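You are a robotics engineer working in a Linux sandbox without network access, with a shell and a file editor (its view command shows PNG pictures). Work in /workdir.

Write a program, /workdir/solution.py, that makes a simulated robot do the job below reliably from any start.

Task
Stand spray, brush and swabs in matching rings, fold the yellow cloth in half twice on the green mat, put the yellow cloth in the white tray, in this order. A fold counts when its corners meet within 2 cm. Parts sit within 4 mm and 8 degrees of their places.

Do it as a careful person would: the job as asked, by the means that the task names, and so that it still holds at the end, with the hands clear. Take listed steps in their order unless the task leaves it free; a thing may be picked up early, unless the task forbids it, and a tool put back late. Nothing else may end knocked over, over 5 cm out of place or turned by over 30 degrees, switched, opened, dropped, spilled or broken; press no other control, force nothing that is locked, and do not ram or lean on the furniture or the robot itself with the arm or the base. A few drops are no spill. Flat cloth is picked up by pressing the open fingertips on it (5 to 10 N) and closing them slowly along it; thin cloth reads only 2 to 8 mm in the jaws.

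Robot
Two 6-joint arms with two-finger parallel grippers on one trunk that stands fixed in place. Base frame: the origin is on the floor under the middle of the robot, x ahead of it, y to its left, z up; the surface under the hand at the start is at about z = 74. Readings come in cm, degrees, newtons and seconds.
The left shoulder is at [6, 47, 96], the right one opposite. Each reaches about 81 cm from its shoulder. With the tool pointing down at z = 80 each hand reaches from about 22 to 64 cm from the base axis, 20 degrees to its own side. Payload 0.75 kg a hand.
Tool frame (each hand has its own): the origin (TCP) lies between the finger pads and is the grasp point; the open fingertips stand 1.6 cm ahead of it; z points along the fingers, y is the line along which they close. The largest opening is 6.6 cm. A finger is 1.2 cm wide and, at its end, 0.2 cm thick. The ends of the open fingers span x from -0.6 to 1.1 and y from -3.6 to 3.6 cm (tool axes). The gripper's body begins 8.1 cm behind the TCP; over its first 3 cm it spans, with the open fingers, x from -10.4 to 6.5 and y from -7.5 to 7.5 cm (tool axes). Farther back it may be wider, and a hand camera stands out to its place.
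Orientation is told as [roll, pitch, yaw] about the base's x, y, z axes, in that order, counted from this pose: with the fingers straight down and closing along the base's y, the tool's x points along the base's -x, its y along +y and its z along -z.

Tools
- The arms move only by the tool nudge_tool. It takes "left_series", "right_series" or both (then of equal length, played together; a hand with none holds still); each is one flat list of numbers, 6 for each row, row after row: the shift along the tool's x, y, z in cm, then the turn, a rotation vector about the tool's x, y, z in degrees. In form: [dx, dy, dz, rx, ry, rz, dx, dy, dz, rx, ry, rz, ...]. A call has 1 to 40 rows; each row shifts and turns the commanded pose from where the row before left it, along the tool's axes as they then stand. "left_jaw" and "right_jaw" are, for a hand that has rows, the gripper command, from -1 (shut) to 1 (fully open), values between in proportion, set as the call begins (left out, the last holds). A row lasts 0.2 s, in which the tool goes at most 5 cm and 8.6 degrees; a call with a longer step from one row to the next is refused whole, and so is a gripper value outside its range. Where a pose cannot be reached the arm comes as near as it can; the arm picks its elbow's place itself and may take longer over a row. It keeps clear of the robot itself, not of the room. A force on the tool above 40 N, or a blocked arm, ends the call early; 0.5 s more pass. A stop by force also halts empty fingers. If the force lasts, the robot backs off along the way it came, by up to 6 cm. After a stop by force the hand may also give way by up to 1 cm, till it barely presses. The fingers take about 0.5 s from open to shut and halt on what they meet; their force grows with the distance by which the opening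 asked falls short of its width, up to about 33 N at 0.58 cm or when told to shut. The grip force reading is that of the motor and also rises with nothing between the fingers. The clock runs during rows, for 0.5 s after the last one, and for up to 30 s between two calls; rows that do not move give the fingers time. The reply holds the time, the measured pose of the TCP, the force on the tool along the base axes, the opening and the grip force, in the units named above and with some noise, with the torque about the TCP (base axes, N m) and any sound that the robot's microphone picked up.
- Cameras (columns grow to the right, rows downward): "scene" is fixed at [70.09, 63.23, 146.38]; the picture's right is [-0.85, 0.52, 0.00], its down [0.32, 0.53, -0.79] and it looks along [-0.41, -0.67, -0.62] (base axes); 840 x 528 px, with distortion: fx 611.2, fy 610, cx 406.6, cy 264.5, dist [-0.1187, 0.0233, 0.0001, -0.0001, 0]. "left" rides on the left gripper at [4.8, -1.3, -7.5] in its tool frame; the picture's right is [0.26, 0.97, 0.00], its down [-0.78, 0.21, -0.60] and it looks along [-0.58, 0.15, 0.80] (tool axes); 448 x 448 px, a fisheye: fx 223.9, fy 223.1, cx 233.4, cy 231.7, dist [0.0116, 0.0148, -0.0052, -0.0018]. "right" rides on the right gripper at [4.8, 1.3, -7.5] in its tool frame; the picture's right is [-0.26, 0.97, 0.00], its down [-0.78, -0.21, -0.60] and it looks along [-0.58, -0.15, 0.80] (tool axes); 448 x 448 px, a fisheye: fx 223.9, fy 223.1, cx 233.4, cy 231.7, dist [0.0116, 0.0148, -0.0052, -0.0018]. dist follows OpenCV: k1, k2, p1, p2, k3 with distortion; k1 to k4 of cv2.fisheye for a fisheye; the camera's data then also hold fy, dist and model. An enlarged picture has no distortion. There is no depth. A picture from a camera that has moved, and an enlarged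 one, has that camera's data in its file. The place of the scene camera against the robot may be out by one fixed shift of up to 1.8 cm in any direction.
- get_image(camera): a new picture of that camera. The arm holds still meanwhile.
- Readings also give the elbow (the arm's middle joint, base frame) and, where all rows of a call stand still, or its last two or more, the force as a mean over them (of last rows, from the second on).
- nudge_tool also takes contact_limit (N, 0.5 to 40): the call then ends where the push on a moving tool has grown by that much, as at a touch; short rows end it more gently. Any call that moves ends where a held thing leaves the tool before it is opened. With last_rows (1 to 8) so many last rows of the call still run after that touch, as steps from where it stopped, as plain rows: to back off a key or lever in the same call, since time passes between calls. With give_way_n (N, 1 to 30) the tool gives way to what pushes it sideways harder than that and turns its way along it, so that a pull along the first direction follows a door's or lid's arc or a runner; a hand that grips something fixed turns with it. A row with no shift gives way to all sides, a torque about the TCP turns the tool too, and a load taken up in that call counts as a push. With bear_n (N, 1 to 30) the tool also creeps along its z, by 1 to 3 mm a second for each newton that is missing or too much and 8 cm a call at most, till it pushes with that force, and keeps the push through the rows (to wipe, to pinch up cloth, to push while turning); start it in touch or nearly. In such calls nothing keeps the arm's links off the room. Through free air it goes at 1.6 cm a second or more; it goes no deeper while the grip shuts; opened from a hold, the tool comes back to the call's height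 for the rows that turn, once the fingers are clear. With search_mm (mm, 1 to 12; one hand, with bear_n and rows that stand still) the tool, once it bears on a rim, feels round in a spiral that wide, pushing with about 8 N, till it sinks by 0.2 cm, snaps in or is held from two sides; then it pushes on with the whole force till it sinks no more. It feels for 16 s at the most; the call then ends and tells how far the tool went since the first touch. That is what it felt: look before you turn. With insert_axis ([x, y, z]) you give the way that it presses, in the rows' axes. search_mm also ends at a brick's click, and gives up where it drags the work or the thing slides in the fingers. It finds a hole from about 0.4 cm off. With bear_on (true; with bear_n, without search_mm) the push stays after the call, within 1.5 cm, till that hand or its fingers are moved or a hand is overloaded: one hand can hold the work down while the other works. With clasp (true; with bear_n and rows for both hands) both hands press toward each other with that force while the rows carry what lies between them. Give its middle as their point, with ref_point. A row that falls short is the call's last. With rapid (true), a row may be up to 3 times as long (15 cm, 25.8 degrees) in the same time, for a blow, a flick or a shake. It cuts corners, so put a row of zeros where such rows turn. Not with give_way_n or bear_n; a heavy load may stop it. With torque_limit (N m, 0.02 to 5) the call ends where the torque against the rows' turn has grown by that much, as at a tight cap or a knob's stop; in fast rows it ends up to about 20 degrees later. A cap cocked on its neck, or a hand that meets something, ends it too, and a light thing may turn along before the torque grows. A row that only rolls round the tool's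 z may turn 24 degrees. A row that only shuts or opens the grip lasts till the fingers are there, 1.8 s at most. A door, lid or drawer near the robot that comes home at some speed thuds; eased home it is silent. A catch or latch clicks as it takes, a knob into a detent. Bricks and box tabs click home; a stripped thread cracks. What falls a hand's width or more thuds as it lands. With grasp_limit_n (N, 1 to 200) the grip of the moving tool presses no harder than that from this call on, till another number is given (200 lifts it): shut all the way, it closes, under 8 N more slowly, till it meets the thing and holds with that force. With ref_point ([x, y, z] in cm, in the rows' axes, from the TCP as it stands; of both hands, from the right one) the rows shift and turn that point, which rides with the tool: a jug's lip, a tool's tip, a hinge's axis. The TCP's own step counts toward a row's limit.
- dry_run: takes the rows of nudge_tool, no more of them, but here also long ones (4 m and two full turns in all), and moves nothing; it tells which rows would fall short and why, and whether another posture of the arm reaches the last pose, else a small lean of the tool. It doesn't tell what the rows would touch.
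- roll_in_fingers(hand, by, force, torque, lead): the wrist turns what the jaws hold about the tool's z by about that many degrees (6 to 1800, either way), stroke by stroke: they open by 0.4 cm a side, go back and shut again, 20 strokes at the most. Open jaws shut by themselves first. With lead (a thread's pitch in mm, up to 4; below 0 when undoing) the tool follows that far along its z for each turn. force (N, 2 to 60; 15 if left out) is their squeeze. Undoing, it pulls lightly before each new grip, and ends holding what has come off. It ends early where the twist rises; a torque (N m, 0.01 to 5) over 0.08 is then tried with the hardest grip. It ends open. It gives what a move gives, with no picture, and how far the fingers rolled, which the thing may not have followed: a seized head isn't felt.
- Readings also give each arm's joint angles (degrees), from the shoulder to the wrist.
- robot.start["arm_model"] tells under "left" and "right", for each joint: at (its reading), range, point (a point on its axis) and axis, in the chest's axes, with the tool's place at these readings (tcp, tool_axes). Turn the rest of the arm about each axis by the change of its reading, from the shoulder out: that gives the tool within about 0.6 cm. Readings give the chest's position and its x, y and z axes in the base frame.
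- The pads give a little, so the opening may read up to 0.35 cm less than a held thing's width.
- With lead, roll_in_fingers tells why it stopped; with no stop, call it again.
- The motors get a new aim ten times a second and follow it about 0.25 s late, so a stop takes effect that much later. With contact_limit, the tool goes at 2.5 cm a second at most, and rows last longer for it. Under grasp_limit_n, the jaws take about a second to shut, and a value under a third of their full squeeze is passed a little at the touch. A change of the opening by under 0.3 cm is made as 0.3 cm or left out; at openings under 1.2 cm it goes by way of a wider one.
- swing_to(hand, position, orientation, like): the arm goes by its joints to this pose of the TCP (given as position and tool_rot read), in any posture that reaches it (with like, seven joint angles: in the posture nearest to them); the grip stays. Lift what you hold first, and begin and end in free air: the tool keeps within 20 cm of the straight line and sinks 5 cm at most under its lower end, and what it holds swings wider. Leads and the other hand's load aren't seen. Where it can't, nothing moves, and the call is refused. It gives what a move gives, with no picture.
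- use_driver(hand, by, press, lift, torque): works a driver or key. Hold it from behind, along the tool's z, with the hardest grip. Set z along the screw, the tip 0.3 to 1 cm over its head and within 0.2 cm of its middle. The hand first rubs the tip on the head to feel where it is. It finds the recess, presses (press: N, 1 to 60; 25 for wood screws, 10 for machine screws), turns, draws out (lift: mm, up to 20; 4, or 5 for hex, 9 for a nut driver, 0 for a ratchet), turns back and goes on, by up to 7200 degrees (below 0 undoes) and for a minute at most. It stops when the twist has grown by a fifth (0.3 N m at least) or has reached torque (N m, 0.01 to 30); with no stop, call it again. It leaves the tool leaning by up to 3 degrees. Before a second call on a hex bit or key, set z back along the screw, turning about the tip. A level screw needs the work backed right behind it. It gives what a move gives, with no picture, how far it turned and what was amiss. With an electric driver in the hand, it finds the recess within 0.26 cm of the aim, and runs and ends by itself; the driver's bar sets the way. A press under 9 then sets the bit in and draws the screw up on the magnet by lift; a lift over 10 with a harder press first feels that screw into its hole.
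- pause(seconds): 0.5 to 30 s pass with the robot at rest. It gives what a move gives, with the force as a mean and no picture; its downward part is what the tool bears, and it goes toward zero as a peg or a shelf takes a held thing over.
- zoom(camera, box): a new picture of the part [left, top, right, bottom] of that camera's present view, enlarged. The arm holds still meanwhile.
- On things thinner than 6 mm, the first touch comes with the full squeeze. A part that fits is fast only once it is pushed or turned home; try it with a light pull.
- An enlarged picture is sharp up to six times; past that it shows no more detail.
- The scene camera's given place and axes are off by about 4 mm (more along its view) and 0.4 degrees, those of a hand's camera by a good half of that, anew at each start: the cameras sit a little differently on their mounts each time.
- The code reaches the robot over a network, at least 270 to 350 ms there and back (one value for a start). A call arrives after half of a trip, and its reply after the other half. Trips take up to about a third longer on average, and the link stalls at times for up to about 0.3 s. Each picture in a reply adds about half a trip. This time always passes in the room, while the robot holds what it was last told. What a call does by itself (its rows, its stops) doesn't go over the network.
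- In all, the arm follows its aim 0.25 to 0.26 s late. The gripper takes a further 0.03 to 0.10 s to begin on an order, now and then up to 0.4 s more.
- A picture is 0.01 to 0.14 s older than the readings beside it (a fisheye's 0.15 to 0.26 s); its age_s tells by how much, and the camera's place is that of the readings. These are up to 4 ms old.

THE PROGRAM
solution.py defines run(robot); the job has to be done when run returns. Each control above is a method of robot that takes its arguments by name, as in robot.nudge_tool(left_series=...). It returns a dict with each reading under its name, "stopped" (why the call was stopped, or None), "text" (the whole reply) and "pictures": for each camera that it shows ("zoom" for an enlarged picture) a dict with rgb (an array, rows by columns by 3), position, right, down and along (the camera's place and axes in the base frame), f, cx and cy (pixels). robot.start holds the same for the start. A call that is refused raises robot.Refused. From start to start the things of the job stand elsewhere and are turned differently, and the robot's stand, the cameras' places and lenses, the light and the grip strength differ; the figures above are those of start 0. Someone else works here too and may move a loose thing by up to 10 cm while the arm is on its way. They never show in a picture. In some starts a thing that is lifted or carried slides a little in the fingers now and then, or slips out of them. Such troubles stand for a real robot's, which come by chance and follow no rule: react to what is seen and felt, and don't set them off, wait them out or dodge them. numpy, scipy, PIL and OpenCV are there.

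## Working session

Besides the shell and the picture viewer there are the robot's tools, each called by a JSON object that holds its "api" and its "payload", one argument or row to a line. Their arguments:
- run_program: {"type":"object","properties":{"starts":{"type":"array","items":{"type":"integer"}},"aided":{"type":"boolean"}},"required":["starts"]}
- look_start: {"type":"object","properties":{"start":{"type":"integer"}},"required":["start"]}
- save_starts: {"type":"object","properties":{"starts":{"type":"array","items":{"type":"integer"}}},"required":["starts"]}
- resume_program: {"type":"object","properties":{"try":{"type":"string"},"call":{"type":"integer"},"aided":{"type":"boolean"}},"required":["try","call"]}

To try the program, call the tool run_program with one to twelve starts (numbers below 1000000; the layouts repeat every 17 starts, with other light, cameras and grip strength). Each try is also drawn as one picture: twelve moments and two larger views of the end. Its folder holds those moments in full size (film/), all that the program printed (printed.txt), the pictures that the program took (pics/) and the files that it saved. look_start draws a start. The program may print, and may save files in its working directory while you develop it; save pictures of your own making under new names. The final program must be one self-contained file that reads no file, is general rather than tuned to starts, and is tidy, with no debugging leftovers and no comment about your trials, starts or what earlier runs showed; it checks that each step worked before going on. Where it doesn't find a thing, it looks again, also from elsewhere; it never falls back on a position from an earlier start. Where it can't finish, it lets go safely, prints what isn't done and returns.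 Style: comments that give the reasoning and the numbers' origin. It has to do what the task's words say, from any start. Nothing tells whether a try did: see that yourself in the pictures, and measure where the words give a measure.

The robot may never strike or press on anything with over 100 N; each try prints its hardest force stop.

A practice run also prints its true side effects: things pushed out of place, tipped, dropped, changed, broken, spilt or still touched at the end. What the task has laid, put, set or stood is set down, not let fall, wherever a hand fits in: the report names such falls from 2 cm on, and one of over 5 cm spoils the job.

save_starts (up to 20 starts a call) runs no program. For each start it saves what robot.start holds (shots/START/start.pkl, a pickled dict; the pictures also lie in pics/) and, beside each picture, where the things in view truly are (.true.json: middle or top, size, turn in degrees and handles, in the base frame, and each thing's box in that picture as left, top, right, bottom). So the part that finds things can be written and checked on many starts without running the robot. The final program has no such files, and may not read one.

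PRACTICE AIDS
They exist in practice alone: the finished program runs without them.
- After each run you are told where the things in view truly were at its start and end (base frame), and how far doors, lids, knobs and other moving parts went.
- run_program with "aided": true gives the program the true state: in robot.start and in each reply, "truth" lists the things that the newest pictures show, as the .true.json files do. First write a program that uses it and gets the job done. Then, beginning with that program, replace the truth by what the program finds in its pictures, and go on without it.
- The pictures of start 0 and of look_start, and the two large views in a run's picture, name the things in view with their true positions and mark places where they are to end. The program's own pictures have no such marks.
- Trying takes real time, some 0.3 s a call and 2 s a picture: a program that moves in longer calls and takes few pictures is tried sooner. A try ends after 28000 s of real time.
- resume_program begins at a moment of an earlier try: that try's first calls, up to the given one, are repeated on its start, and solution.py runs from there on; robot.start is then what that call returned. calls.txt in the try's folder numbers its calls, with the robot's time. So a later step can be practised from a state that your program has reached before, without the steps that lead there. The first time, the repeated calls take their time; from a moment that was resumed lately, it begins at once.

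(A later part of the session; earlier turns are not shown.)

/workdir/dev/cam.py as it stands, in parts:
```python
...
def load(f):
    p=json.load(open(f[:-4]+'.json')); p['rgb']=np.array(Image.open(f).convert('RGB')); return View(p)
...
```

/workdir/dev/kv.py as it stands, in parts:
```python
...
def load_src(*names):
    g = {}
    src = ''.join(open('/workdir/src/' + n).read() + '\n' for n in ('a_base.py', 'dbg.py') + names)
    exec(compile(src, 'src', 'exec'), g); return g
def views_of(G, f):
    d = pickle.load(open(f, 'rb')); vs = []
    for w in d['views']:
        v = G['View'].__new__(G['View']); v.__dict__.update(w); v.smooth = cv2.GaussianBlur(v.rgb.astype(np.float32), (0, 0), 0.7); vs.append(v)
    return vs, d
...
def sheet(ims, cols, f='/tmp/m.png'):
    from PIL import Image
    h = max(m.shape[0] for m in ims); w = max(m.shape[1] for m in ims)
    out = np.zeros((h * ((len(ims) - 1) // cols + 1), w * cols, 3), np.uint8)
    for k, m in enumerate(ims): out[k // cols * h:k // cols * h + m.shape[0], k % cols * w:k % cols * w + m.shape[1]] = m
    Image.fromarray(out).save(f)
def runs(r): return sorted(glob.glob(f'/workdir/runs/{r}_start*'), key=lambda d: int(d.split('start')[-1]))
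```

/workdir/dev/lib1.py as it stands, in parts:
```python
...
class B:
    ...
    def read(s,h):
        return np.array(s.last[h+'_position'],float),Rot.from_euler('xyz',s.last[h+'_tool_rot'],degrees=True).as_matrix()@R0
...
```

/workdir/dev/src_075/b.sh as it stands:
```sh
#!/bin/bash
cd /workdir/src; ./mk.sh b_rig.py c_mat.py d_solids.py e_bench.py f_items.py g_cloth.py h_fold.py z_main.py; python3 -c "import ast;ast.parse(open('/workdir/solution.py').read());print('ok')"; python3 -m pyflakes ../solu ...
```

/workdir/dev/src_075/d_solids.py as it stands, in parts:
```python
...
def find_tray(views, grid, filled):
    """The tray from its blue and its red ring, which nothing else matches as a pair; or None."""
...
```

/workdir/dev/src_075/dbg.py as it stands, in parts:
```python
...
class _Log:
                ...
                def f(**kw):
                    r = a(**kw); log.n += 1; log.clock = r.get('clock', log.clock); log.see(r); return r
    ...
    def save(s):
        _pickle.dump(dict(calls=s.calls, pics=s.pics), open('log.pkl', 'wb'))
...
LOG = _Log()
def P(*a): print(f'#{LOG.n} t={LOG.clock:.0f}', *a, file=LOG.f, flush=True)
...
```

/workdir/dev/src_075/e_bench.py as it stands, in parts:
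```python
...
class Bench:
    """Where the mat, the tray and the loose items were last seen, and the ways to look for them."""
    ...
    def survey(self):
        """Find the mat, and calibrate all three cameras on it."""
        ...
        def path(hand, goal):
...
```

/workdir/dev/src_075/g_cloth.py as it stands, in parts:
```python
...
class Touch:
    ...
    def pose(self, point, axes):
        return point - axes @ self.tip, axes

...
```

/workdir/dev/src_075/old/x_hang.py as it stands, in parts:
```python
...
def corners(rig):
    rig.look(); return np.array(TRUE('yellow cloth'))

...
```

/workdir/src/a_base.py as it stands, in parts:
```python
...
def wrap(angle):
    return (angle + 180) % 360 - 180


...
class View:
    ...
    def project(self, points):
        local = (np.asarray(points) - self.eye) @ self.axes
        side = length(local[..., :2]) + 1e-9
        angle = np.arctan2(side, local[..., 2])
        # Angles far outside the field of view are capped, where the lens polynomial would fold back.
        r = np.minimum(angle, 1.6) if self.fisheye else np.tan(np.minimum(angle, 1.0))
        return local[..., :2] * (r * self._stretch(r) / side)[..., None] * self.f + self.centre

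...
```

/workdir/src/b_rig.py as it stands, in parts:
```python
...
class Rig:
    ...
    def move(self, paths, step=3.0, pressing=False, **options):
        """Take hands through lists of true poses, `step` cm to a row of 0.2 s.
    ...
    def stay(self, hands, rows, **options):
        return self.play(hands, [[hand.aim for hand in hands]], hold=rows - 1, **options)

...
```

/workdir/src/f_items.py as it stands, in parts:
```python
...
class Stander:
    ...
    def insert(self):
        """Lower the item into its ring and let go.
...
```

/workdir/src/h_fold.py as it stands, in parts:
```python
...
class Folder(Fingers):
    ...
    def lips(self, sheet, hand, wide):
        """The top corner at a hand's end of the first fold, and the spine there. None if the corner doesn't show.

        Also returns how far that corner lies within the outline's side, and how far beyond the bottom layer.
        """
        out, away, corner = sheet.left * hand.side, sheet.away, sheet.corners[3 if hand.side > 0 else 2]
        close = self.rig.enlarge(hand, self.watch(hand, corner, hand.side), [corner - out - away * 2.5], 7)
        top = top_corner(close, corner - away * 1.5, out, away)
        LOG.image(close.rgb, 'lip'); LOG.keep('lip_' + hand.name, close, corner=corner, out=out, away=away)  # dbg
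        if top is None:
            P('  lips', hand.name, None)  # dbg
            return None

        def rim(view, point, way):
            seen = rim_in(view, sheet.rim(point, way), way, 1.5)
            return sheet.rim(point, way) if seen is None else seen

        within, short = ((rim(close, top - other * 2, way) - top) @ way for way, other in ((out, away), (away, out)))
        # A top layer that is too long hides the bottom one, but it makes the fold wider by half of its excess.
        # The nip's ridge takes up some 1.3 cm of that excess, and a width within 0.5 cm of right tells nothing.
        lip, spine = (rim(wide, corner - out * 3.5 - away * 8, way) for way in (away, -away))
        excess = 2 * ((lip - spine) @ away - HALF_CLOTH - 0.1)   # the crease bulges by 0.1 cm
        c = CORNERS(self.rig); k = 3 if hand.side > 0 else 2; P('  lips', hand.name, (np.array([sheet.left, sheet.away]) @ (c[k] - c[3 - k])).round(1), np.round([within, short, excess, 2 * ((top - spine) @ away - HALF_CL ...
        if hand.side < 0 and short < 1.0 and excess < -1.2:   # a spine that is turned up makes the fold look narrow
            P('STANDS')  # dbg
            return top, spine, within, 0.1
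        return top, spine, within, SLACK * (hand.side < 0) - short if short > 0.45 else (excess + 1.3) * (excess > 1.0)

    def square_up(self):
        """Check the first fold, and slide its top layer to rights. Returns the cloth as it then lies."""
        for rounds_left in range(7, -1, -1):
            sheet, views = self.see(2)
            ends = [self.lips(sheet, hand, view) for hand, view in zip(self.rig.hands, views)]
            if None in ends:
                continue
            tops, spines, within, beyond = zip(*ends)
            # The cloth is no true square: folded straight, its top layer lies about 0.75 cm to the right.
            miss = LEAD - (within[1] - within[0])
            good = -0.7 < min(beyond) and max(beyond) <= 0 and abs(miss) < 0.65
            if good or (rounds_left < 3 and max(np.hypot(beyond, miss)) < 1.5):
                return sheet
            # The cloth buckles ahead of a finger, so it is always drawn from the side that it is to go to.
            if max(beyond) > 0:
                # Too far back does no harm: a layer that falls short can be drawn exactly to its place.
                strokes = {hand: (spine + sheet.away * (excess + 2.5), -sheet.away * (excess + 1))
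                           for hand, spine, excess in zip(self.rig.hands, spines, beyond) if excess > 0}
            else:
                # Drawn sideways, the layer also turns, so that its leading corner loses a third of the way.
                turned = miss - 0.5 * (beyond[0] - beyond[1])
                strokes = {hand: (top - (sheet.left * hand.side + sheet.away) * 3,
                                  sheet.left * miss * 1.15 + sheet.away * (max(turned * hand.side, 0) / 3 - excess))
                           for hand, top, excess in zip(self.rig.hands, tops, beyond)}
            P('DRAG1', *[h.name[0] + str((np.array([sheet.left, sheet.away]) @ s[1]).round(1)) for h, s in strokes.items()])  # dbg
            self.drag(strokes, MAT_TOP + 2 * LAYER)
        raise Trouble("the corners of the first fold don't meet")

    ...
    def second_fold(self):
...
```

View /tmp/m.png

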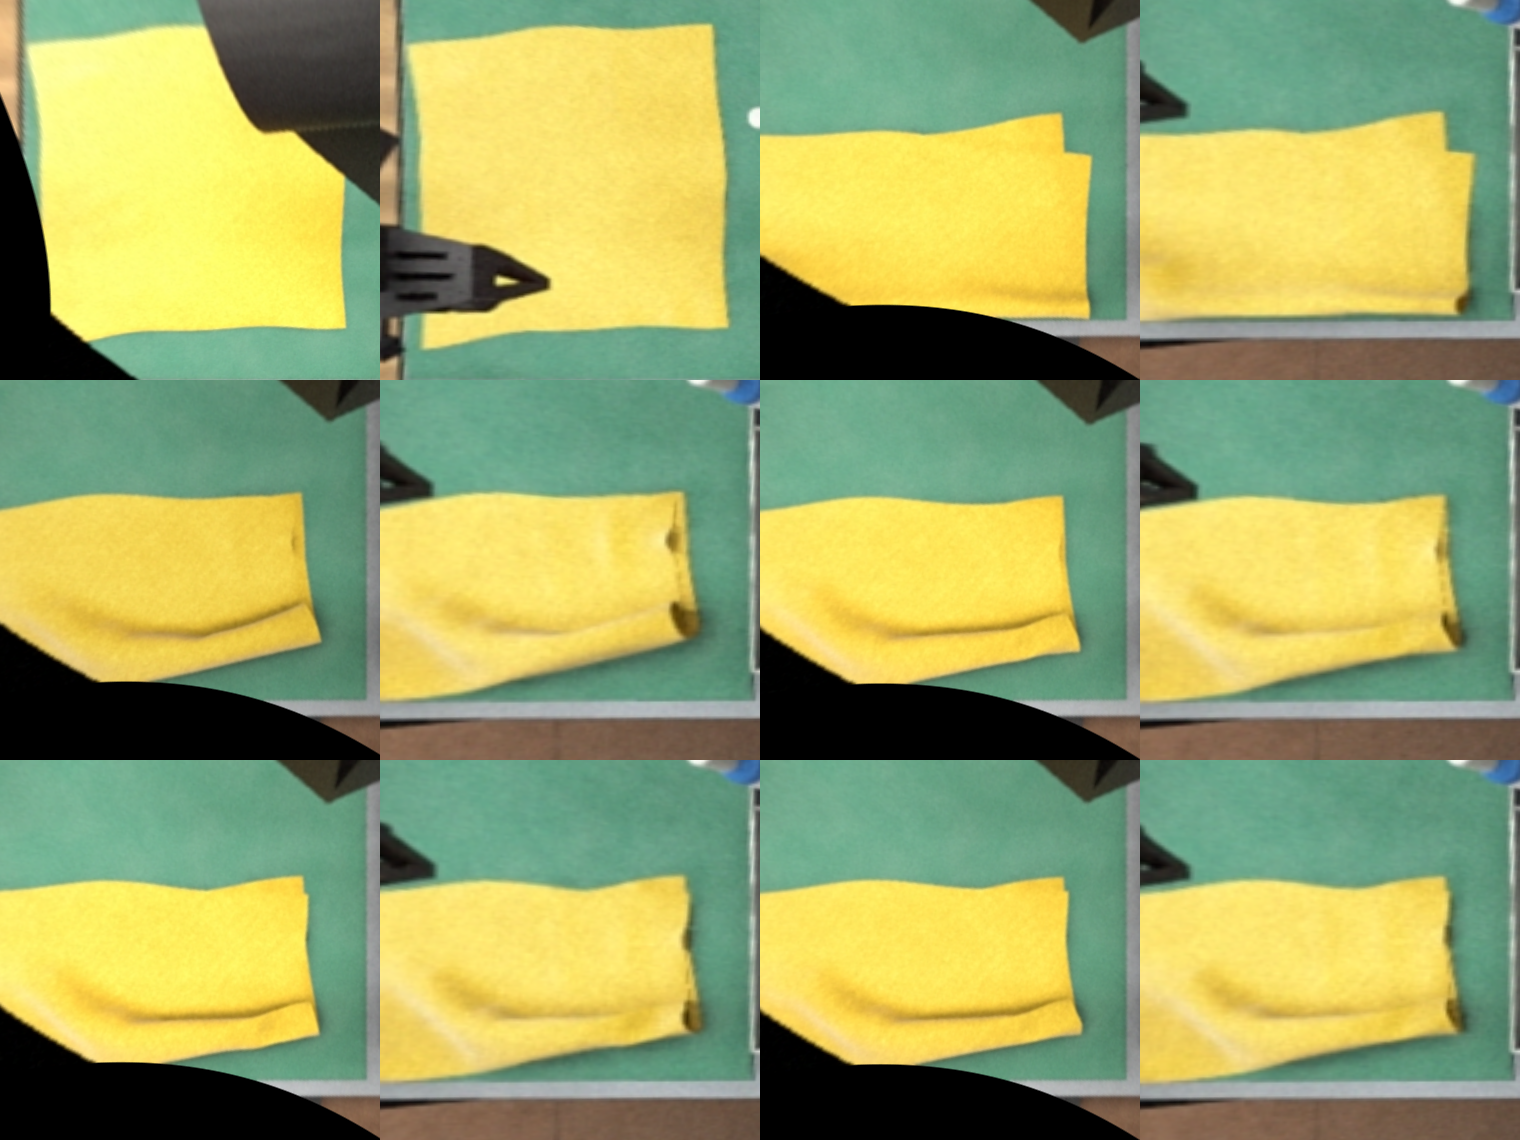

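```bash
cd /workdir; for r in 080_start100081 074_start100040 072_start100027 073_start100040 074_start100050; do echo $r; grep -E "lips|DRAG1|STANDS|Trouble|TRAY a" runs/$r/out.txt | cut -c1-110 | sed 's/t=[0-9]* *//' | paste -sd' ' | sed 's/lips //g; s/  */ /g'; done; cat src/x_tilt.py src/z_cloth.py
```

```text
080_start100081
#119 left [-0.9 -2.4] [ 0.5 2.2 0.8 -3. ] #123 right [-0.9 -2.7] [ 0. 2.6 0.4 -4.3] #123 DRAG1 l[0.8 2.4] r[0.8 2.2] #139 left [-0.3 -0.2] [ 0.1 -0.1 -0.6 -0.1] #143 right [-0.2 -0.4] [-0. 0.2 -5.4 -5.5] #143 STANDS #143 DRAG1 r[-0. -1.1] #158 left [-0.7 -0.3] [ 0.5 0. -0.7 -0.5] #162 right [-0.7 -1.4] [-0. 1.4 -0.1 -2.3] #162 DRAG1 l[0.9 0.1] r[0.9 1. ] #178 left [ 0.3 -1. ] [-0.1 0.9 -0.4 -1.4] #182 right [ 0.4 -0.1] [ 0.1 0.1 -0.8 -0.8] #182 DRAG1 l[0. 1.] r[0. 0.] #198 left [ 0. -0.3] [-0.1 0.1 -0.6 -0.5] #202 right [0.2 0. ] [ 0.2 0.2 -0.5 -0.7] #266 TRAY a [ 0.2 1. -0.7] b [-0.5 0.1 0. ] z [0.3 0.5] max 1.7 c0 [ 48.8 -27.2 74.5]
074_start100040
#129 left [-2.2 -2.4] [ 1.5 2.2 1.5 -2.6] #133 right [-2. -5.2] [-0.1 4.9 2.6 -6.3] #133 DRAG1 l[2.7 3.1] r[2.7 4.9] #149 left [0.7 0.1] [-0.1 0.2 -0.8 -0.9] #153 right [ 0.9 -0.1] [ 0.8 0.2 -5.7 -5.9] #216 TRAY a [ 0.3 0.3 -0.3] b [-0.7 0.5 0.5] z [0.2 0.4] max 1.4 c0 [ 46.6 -17.6 74.5]
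072_start100027
#120 left [-1.9 0.6] [ 1.8 0.1 -1.2 -1.2] #124 right [-1.8 -2.6] [-0.1 2.6 1.7 -2.6] #124 DRAG1 l[2.6 0.3] r[2.6 2.6] #140 left [1.1 0.3] [ 0. 0.1 -0.7 -0.9] #144 right [1. 0.3] [ 0.9 0.3 -4.4 -4.8] #208 TRAY a [ 0.7 -0.1 -0.5] b [0.3 1.7 1.3] z [0.2 0.4] max 1.7 c0 [ 45.8 -17. 74.5]
073_start100040
#118 left [-2. -2.5] [ 1.4 2.3 1.4 -3. ] #122 right [-2.1 -4.7] [-0.1 4.5 2.2 -6. ] #122 DRAG1 l[2.2 2.6] r[2.2 4.5] #138 left [ 0.3 -0.9] [-0.1 0.7 -0.7 -1.4] #142 right [0.4 0.1] [ 0.1 0.3 -2.6 -3.1] #142 DRAG1 l[0.2 0.9] r[0.2 0. ] #158 left [ 0.2 -0.6] [-0.1 0.5 -0.7 -1. ] #162 right [0.4 0.1] [-0. 0.3 -2.9 -3.6] #225 TRAY a [0.1 0.4 0.5] b [-1.1 0.9 -0.6] z [0.1 0.5] max 2.0 c0 [ 46.8 -17.6 74.5]
074_start100050
#118 left [-1.3 -2.6] [ 0.9 2.5 1.6 -2.9] #122 right [-1.2 -4. ] [-0. 4. 2.2 -5.3] #122 DRAG1 l[1.8 3.3] r[1.8 4. ] #138 left [ 0.5 -0.3] [-0.1 0.2 -0.4 -0.6] #142 right [0.7 0. ] [ 0.7 0.4 -3.2 -3.8] #211 TRAY a [0.8 0.2 0.3] b [-0.7 -0.3 -0.7] z [0.7 0.9] max 1.2 c0 [ 46.1 -27.2 74.5]
V = dict(bias=np.zeros(2), tilt=0)
def run(robot):
    import json
    V.update(json.load(open('/workdir/dev/var.json')))
    robot = LOG.wrap(robot)
    bench = Bench(robot); f = Folder(bench); rig = bench.rig
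    P('VAR', V)
    try:
        bench.survey()
        bench.find_tray()
        def once():
            del f.square_up; return f.see(2)[0]
        f.square_up = once
        f.second_fold()
    except Trouble as trouble:
        P('Trouble', trouble)
    except Exception:
        import traceback; P('Error', traceback.format_exc()[-900:].replace('\n', ' '))
    LOG.save()
V = dict(bias=np.zeros(2))
def run(robot):
    robot = LOG.wrap(robot)
    bench = Bench(robot); f = Folder(bench); rig = bench.rig
    try:
        bench.survey()
        bench.find_tray()
        f.first_fold(); f.second_fold(); f.put_in_tray()
    except Trouble as trouble:
        P('Trouble', trouble)
    except Exception:
        import traceback; P('Error', traceback.format_exc()[-900:].replace('\n', ' '))
    LOG.save()
```

```bash
cd /workdir; cat > dev/s12.py <<'E'
import sys; sys.path.insert(0,'dev')
from kv import *
G=load_src('b_rig.py','c_mat.py','d_solids.py','e_bench.py','g_cloth.py')
G['LOG'].image=lambda *a:None
out=[]
for r in sys.argv[1:]:
  for d in runs(r):
    T=open(d+'/out.txt').read()
    m=re.findall(r'#(\d+) t=\d+ SEE 2 \[([^\]]*)\] \[([^\]]*)\] (\S+)',T); mm=re.search(r'mat \[([^\]]*)\] (\S+)',T)
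    if not m: continue
    vs,k=views_of(G,f'{d}/keep_{int(m[-1][0]):03d}_see.pkl')
    mat=G['Mat'](np.array(mm[1].split(),float),float(mm[2]))
    s=G['Sheet'](G['cloth_outline'](vs,mat,74.6))
    far=G['bearing'](s.corners[3]-s.corners[2])-90; near=G['bearing'](s.corners[0]-s.corners[1])-90
    out.append((d[-16:],mat.yaw,G['bearing'](s.away),far,near))
for o in out:
    if abs(o[2]-o[3])>1.5: print(o[0],np.round(o[1:],1))
A=np.array([o[1:] for o in out]); print(len(A),np.percentile(A[:,1]-A[:,2],[5,25,50,75,95]),np.percentile(A[:,2]-A[:,0],[5,25,50,75,95]),np.percentile(A[:,3]-A[:,0],[5,25,50,75,95]))
E
python3 dev/s12.py 074 075 080; grep -n "" runs/080_start100083/calls.txt | sed -n '113,124p' | cut -c1-140
```

```text
/074_start100040 [0.  5.6 2.1 7.8]
/074_start100050 [0.  2.6 0.4 5. ]
/080_start100077 [ 0.5  0.  -1.8  0. ]
/080_start100083 [0.  6.8 4.  8. ]
23 [-0.43 -0.19  0.31  1.34  2.73] [-3.22 -1.08  0.    0.72  3.91] [-2.49 -0.43  0.37  2.99  7.55]
113:113 210.8 s nudge_tool
114:114 212.8 s nudge_tool
115:115 219.7 s nudge_tool
116:116 222.2 s nudge_tool
117:117 223.5 s nudge_tool
118:118 225.2 s nudge_tool
119:119 227.0 s nudge_tool
120:120 228.8 s nudge_tool
121:121 233.4 s nudge_tool
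122:122 233.8 s get_image
123:123 234.3 s get_image
124:124 234.8 s get_image
```

```bash
cd /workdir/src; python3 - <<'E'
import sys; sys.path.insert(0,'../dev'); from ed import sub
sub('h_fold.py',"""            P('STANDS')  # dbg
""","""            P('STANDS'); V['exc'] = excess  # dbg
""")
sub('h_fold.py',"""                           for hand, spine, excess in zip(self.rig.hands, spines, beyond) if excess > 0}
""","""                           for hand, spine, excess in zip(self.rig.hands, spines, beyond) if excess > 0}
                if V.pop('exc', 0) < -3.5 and 'flap' in V: strokes[self.rig.right] = spines[1] + sheet.away * V['flap'][0], -sheet.away * V['flap'][1]  # dbg
""")
E
cat > x_sq.py <<'E'
V = dict(bias=np.zeros(2))
def run(robot):
    import json
    V.update(json.load(open('/workdir/dev/var.json')))
    robot = LOG.wrap(robot)
    bench = Bench(robot); f = Folder(bench); rig = bench.rig
    P('VAR', V)
    try:
        if 'wipe' in V:
            def go(d, **o): rig.move({h: [(h.pose[0] + np.array(d), h.pose[1])] for h in rig.hands}, step=1.0, **o)
            rig.stay(rig.hands, 3, jaws={h: 2.3 for h in rig.hands})
            go(V['wipe']); go([0, 0, 1.5]); rig.stay(rig.hands, 3, jaws={h: 4.5 for h in rig.hands}); go([0, 0, 10])
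        bench.survey()
        bench.find_tray()
        f.second_fold() if V.get('all') else f.square_up()
    except Trouble as trouble:
        P('Trouble', trouble)
    except Exception:
        import traceback; P('Error', traceback.format_exc()[-900:].replace('\n', ' '))
    LOG.save()
E
./mk.sh b_rig.py c_mat.py d_solids.py e_bench.py f_items.py g_cloth.py h_fold.py x_sq.py; echo '{"flap":[2.0,3.0]}' > ../dev/var.json
cat > ../dev/lp.sh <<'E'
#!/bin/bash
cd /workdir; for r in runs/$1_start*; do echo $r; grep -E "VAR|lips|DRAG1|STANDS|Trouble|Error|TRAY a|EVEN" $r/out.txt | cut -c1-${2:-130} | sed 's/^#[0-9]* t=[0-9]* *//' | paste -sd' ' | sed 's/lips //g; s/  */ /g; s/ left / \n left /g'; done
E
chmod +x ../dev/lp.sh; sed -n '140,153p' ../runs/080_start100083/calls.txt
```

```text
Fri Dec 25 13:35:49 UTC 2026
140 258.9 s nudge_tool
141 262.3 s nudge_tool
142 262.6 s get_image
143 263.2 s get_image
144 263.7 s get_image
145 266.2 s nudge_tool
146 266.6 s get_image
147 267.2 s zoom
148 268.1 s get_image
149 270.5 s nudge_tool
150 270.9 s get_image
151 271.4 s zoom
152 272.2 s get_image
153 276.5 s nudge_tool
```

{"api": "resume_program", "payload": {
  "try": "080_start100083",
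  "call": 144,
  "aided": true
}}

```text
start 100083: the program ran to its end; ended at 431 s after 116 calls; force stops 0; side effects: none; picture: runs/081_start100083/film.png
truly, at the start (base frame, cm): screen spray middle [63.7, -40.5, 79.6], turned -136.0 degrees; dust brush middle [59.7, -25.6, 78.2], turned -145.0 degrees; swab tube middle [68.8, -22.5, 78.0], turned -136.0 degrees; yellow cloth middle [47.5, 6.2, 74.3], its own corners [[29.7, 21.9, 74.3], [32.0, -10.4, 74.3], [64.2, -8.8, 74.3], [62.0, 23.4, 74.3]], 100% lying open; green mat top [47.3, 3.0, 74.2], turned 90.0 degrees; white tray top [39.1, -30.0, 74.4], turned 90.0 degrees; minus contact middle [35.6, -88.1, 75.5], turned -90.0 degrees; bridge contact middle [42.2, -88.1, 75.5], turned -90.0 degrees; lower battery shell middle [44.8, -69.0, 74.6], turned -90.0 degrees; contact rest middle [44.8, -90.5, 74.5], turned -90.0 degrees; white tray middle [41.8, -30.0, 75.7], turned -90.0 degrees; battery cell middle [34.8, -48.0, 75.5], turned -90.0 degrees; upper battery shell middle [56.3, -69.0, 74.7], turned -90.0 degrees; battery cell middle [38.8, -48.0, 75.5], turned 90.0 degrees
truly, at the end (base frame, cm): screen spray middle [51.9, -23.6, 80.0], turned -116.0 degrees; dust brush middle [52.0, -30.3, 78.6], turned 174.0 degrees; swab tube middle [51.9, -36.4, 78.4], turned -120.0 degrees; yellow cloth middle [34.4, 2.3, 74.6], its own corners [[41.0, 18.7, 74.3], [40.9, -13.8, 74.4], [41.2, -12.6, 74.5], [41.7, 19.4, 74.3]], 49% lying open; green mat top [47.3, 3.0, 74.2], turned 90.0 degrees; white tray top [39.1, -30.0, 74.4], turned 90.0 degrees; white tray middle [41.8, -30.0, 75.7], turned -90.0 degrees; battery cell middle [46.8, -48.0, 75.5], turned -90.0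 degrees; battery cell middle [42.8, -48.0, 75.5], turned 90.0 degrees; battery cell middle [50.8, -48.0, 75.5], turned -90.0 degrees; port board middle [48.8, 53.8, 75.6], turned -90.0 degrees; cell rest middle [44.8, -48.0, 74.5], turned -90.0 degrees; battery cell middle [38.8, -48.0, 75.5], turned 90.0 degrees; battery cell middle [54.8, -48.0, 75.5], turned 90.0 degrees; loudspeaker middle [54.7, 53.8, 75.7], turned -90.0 degrees; battery cell middle [34.8, -48.0, 75.5], turned -90.0 degrees
```

```bash
cd /workdir; dev/lp.sh 081
```

```text
runs/081_start100083
VAR {'bias': array([0., 0.]), 'flap': [2.0, 3.0]} 
 left [0.6 0.8] [ 0. 0.1 -0.2 -0.1] right [ 0.7 -0.4] [ 0.1 0.6 -5.5 -6.7] STANDS DRAG1 r[-0. -3.] 
 left [-0. 0.3] [ 0. 0.2 -0.8 -1.2] right [0.1 0. ] [ 0.1 0.4 -4.9 -5.9] STANDS DRAG1 r[-0. -3.] 
 left [-0.6 0.8] [ 0.6 0.2 -0.7 -1. ] right [-0.4 -0.9] [-0.1 1. -2.2 -3.8] STANDS DRAG1 r[-0. -1.1] 
 left [-2.3 1.1] [ 2.2 0.1 -1.1 -1. ] right [-2.1 -3.3] [-0.3 3.3 -1.4 -7.4] DRAG1 l[3.1 0.4] r[3.1 2.9] 
 left [1. 1.1] [-0. 0.1 0. -0.1] right [ 1.3 -0.2] [ 1.2 0.4 -6.6 -7.4] STANDS DRAG1 r[-0. -3.] 
 left [0.7 0.7] [-0.1 0.2 -0.6 -0.9] right [1.2 0.4] [ 1.1 0.5 -4.7 -5.5] STANDS
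```

```bash
cd /workdir; grep -E "SHEAR|TOP|top |EVEN|PINCHED| rim" runs/080_start100083/out.txt | cut -c1-140; grep -E "SHEAR|TOP|top |EVEN|PINCHED| rim" runs/074_start100040/out.txt | cut -c1-140|head -12; python3 - <<'E'
import glob,re
for f in sorted(glob.glob('runs/0[5-8]*/out.txt')):
    T=open(f).read(); n=re.findall(r'NIP (\w+) \S+ (\S+) (\S+)',T)
    if any(float(x[2])>0.5 for x in n):
        r=re.findall(r'lips right \[([^\]]*)\] \[([^\]]*)\]',T); l=re.findall(r'lips left \[([^\]]*)\] \[([^\]]*)\]',T)
        print(f[5:-8],[(x[0][0],x[1],x[2]) for x in n],re.findall(r'LAID (.*)',T),l[:1] and l[0][0],r[:1] and r[0][0],[x[1].split()[2] for x in r if len(x[1].split())>2],re.findall(r'TRAY a.*max (\S+)',T))
E
```

```text
#237 t=393   rim [0.99 0.17]
#245 t=406 PINCHED -16 0.39 d 2.2
#246 t=406 SHEAR (1.8, 2, 32, 4) [-0.1 -0. ] [0. 0.] [-0.3 -1.2]
#250 t=418 TOP a [-0.5 -3.1 -5.7] b [0.8 1.5 2.7] z [0. 0.] max 6.2 c0 [40.7 19.7 74.3]
#252 t=418 TOP a [-0.5 -3.1 -5.7] b [0.8 1.5 2.7] z [0. 0.] max 6.2 c0 [40.7 19.7 74.3]
#252 t=418   top [-5.1  1.8  0.5  0. ]
#255 t=422 TOP a [-0.5 -1.3 -3.6] b [ 0.8 -0.2  1.1] z [0.4 0.4] max 3.7 c0 [40.7 19.7 74.3]
#255 t=422   top [-3.2  0.3  0.5  0. ]
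#258 t=425 TOP a [-0.4 -0.6 -2.9] b [ 0.9 -0.6  0.7] z [0.4 0.4] max 3.0 c0 [40.7 19.7 74.3]
#258 t=425   top [-2.5 -0.   0.5  0. ]
#261 t=428 TOP a [-0.4 -0.2 -2.2] b [ 0.9 -1.   0.2] z [0.4 0.4] max 2.4 c0 [40.7 19.7 74.3]
#261 t=428   top [-1.9 -0.6  0.5  0. ]
#264 t=431 TOP a [-0.4  0.5 -1.6] b [ 0.9 -0.9  0.2] z [0.4 0.4] max 2.4 c0 [40.7 19.7 74.3]
#264 t=431   top [-1.3 -0.6  0.5  0. ]
#275 t=448 TOP a [-0.5  0.5 -1.7] b [ 0.8 -0.9  0.5] z [0.4 0.4] max 2.6 c0 [40.7 19.7 74.3]
#275 t=448 EVEN [ 1.7 -0.4  1.7]
#286 t=467 TOP a [-0.5  0.7 -0.8] b [ 0.8 -1.   0.2] z [0.3 0.4] max 2.3 c0 [40.7 19.7 74.3]
#286 t=467 EVEN [ 1.7 -1.3  2.4]
#159 t=261   rim [1.23 0.27]
#167 t=275 PINCHED -20 0.3 d 2.4
#168 t=275 SHEAR (1.8, 2, 32, 4) [ 0.  -0.1] [-0.3  0.1] [ 0.9 -0.1]
#172 t=286 TOP a [ 0.8 -1.8 -2.5] b [-0.6  1.2  1.1] z [1.5 1.4] max 3.9 c0 [43.5 23.3 74.3]
#172 t=286   top [-3.7  1.  -0.   0.1]
#175 t=289 TOP a [0.8 0.6 0. ] b [-0.6 -0.1 -0.2] z [2.1 1.9] max 2.2 c0 [43.5 23.3 74.3]
#175 t=289   top [-1.2 -0.2 -0.   0.1]
#178 t=292 TOP a [0.8 0.8 0.2] b [-0.6 -0.1 -0.2] z [1.4 1.3] max 1.6 c0 [43.5 23.3 74.3]
#178 t=292   top [-0.8 -0.2 -0.2  0.1]
#189 t=308 TOP a [0.8 1.1 0.1] b [-0.6  0.3  0.3] z [0.2 0.4] max 1.2 c0 [43.5 23.3 74.3]
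#189 t=308 EVEN [ 1.1 -0.1  0.9]
#199 t=326   rim [-0.04  0.52]
067_start100017 [('l', '0.0', '0.23'), ('r', '0.18', '0.85')] ['[0.23, 0.85]'] -1.2 -2.8 -1.1 -4.  ['1.9', '-1.1'] ['1.6']
069_start100024 [('l', '0.02', '0.24'), ('r', '0.09', '0.78')] ['[0.24, 0.78]'] -1.4 -2.6 -1.3 -3.9 ['2.4', '-1.'] ['1.4']
073_start100039 [('l', '0.07', '0.28'), ('r', '0.44', '0.87')] ['[0.28, 0.87]'] -1.5 -2.6 -1.4 -3.5 ['1.9', '-0.7'] ['1.6']
073_start100050 [('l', '0.11', '0.26'), ('r', '0.15', '0.79')] ['[0.26, 0.53]'] -1.2 -2.6 -1.3 -2.7 ['1.4', '-1.8', '-0.1'] ['2.1']
074_start100050 [('l', '-0.07', '0.2'), ('r', '-0.01', '0.82')] ['[0.2, 0.82]'] -1.3 -2.6 -1.2 -4.  ['2.2', '-3.2'] ['1.2']
077_start100067 [('l', '0.07', '0.83'), ('r', '-0.02', '0.25')] ['[0.83, 0.27]'] -0.3 -3.5 -0.2 -2.7 ['2.3', '-0.5', '-1.1'] ['1.6']
077_start100073 [('l', '-0.11', '0.23'), ('r', '0.17', '0.84')] ['[0.23, 0.84]'] -1.4 -2.5 -1.4 -3.9 ['2.2', '-1.8', '-0.5'] ['2.4']
080_start100061 [('l', '0.19', '0.22'), ('r', '0.22', '0.81')] ['[0.22, 0.81]'] -0.1 -5.3 -0.  -3.6 ['2.4', '-0.8', '-1.1'] ['0.7']
080_start100083 [('l', '0.14', '0.17'), ('r', '0.04', '0.84')] ['[0.17, 0.84]'] -2.3  1.2 -2.5 -3.7 ['1.5', '-5.6', '-5.7', '-4.4', '-5.2', '-5.'] []
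```

```bash
cd /workdir; for f in $(grep -l "left the tool" runs/0[4-8]*/out.txt); do grep -A2 "left the tool" $f | grep -v "left the tool" | grep -v "^--" | head -1 | awk -v f=${f:5:-8} '{print $3}' ; done | sort | uniq -c; for f in $(grep -l "left the tool" runs/0[4-8]*/out.txt); do grep -H -B1 -A1 "left the tool" $f | cut -c1-130 | awk '/left the tool/{getline n; if (n !~ /NIP|left the tool/) print p "\n" $0 "\n" n} {p=$0}'; done | head -30; grep -h LAID runs/0[4-8]*/out.txt | grep -E "\[0.0[0-9]?,|, 0.0[0-9]?\]" | wc -l;  grep -h LAID runs/0[4-8]*/out.txt | wc -l
```

```text
     15 NIP
     24 PINCHED
      6 RES
      1 locate
     10 swept
      3 text:
      1 tray
runs/040_start116/out.txt-#38 t=76   touch right 0 [ 0.17 -0.02  0.07] [-2.3, -6.3, 10.1]
runs/040_start116/out.txt:#41 t=79    text: stopped in row 2 (right hand): the held thing left the tool; the commanded pose is now
runs/040_start116/out.txt-#44 t=84   swept (0.3, 0.1, 0.1, 0.6, -0.3) [0.23]
runs/040_start121/out.txt-#57 t=104   touch right 0 [ 0.1  -0.    0.23] [-5.2, -7.0, 11.4]
runs/040_start121/out.txt:#61 t=110    text: stopped in row 2 (right hand): the held thing left the tool; the commanded pose is no
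runs/040_start121/out.txt-#63 t=113   swept (0.2, -0.4, -0.2, 0.2, 0.1) [0.24]
runs/040_start152/out.txt-#38 t=72   touch right 0 [ 0.03  0.11 -0.06] [-2.1, -4.8, 11.6]
runs/040_start152/out.txt:#41 t=76    text: stopped in row 2 (right hand): the held thing left the tool; the commanded pose is now
runs/040_start152/out.txt-#44 t=81   swept (0.3, 0.1, 0.2, 0.2, -0.3) [0.22]
runs/040_start176/out.txt-#44 t=87   touch right 0 [ 0.14 -0.06  0.4 ] [-3.6, -7.7, 7.6]
runs/040_start176/out.txt:#48 t=93    text: stopped in row 2 (right hand): the held thing left the tool; the commanded pose is now
runs/040_start176/out.txt-#50 t=95   swept (-0.1, 0.1, 0.1, -0.1, -0.1) [0.23]
runs/040_start39/out.txt-#38 t=76   touch right 0 [-0.    0.11  0.12] [-0.9, -0.5, 9.8]
runs/040_start39/out.txt:#41 t=80    text: stopped in row 2 (right hand): the held thing left the tool; the commanded pose is now 
runs/040_start39/out.txt-#44 t=85   swept (0.3, 0.4, -0.0, 0.1, 0.2) [0.23]
runs/040_start58/out.txt-#38 t=77   touch right 0 [-0.08 -0.07 -0.02] [-2.6, -6.6, 12.0]
runs/040_start58/out.txt:#42 t=82    text: stopped in row 2 (right hand): the held thing left the tool; the commanded pose is now 
runs/040_start58/out.txt-#44 t=85   swept (0.3, 0.1, 0.1, -0.0, 0.1) [0.22]
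runs/040_start95/out.txt-#77 t=132   touch right 0 [-0.21 -0.12  0.07] [-3.5, -6.1, 9.2]
runs/040_start95/out.txt:#81 t=137    text: stopped in row 2 (right hand): the held thing left the tool; the commanded pose is now
runs/040_start95/out.txt-#83 t=140   swept (0.2, 0.1, -0.0, -0.0, 0.2) [0.24]
runs/041_start106/out.txt-#58 t=114   touch left -12 [-0.08 -0.07 -0.04] [-5.4, 5.6, 9.6]
runs/041_start106/out.txt:#62 t=120    text: stopped in row 2 (left hand): the held thing left the tool; the commanded pose is now
runs/041_start106/out.txt-#64 t=123   swept (0.2, -0.3, -0.0, 0.2, 0.2) [0.21]
runs/041_start134/out.txt-#36 t=71   touch left -4 [ 0.09 -0.1   0.27] [-1.8, 3.2, 10.1]
runs/041_start134/out.txt:#40 t=76    text: stopped in row 2 (left hand): the held thing left the tool; the commanded pose is now 
runs/041_start134/out.txt-#42 t=78   swept (0.3, -0.1, 0.1, -0.1, 0.1) [0.22]
runs/041_start152/out.txt-#66 t=132   touch left 22 [ 0.24 -0.09 -0.48] [0.9, -1.0, 1.1]
runs/041_start152/out.txt:#69 t=136    text: stopped in row 2 (left hand): the held thing left the tool; the commanded pose is now
runs/041_start152/out.txt-#72 t=140   swept (-0.0, 0.0, 0.3, 0.4, -0.6) [0.68]
0
186
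```

```bash
cd /workdir; python3 - <<'E'
import sys; sys.path.insert(0,'dev')
from kv import *
G=load_src('b_rig.py','c_mat.py','d_solids.py')
ims=[]
for f in sorted(glob.glob('runs/071_*/keep_*_drop.pkl')):
    if f[-12:-9] in ('054','057'):
        vs,d=views_of(G,f)
        ims.append(vs[0].rgb[:380,:]); 
        c=vs[1].project(np.array([54,-25,75.])).astype(int); ims.append(cv2.resize(vs[1].rgb[c[1]-95:c[1]+95,max(c[0]-112,0):c[0]+112],None,fx=2,fy=2,interpolation=cv2.INTER_CUBIC))
sheet(ims,4)
E
```

```text
(no output)
```

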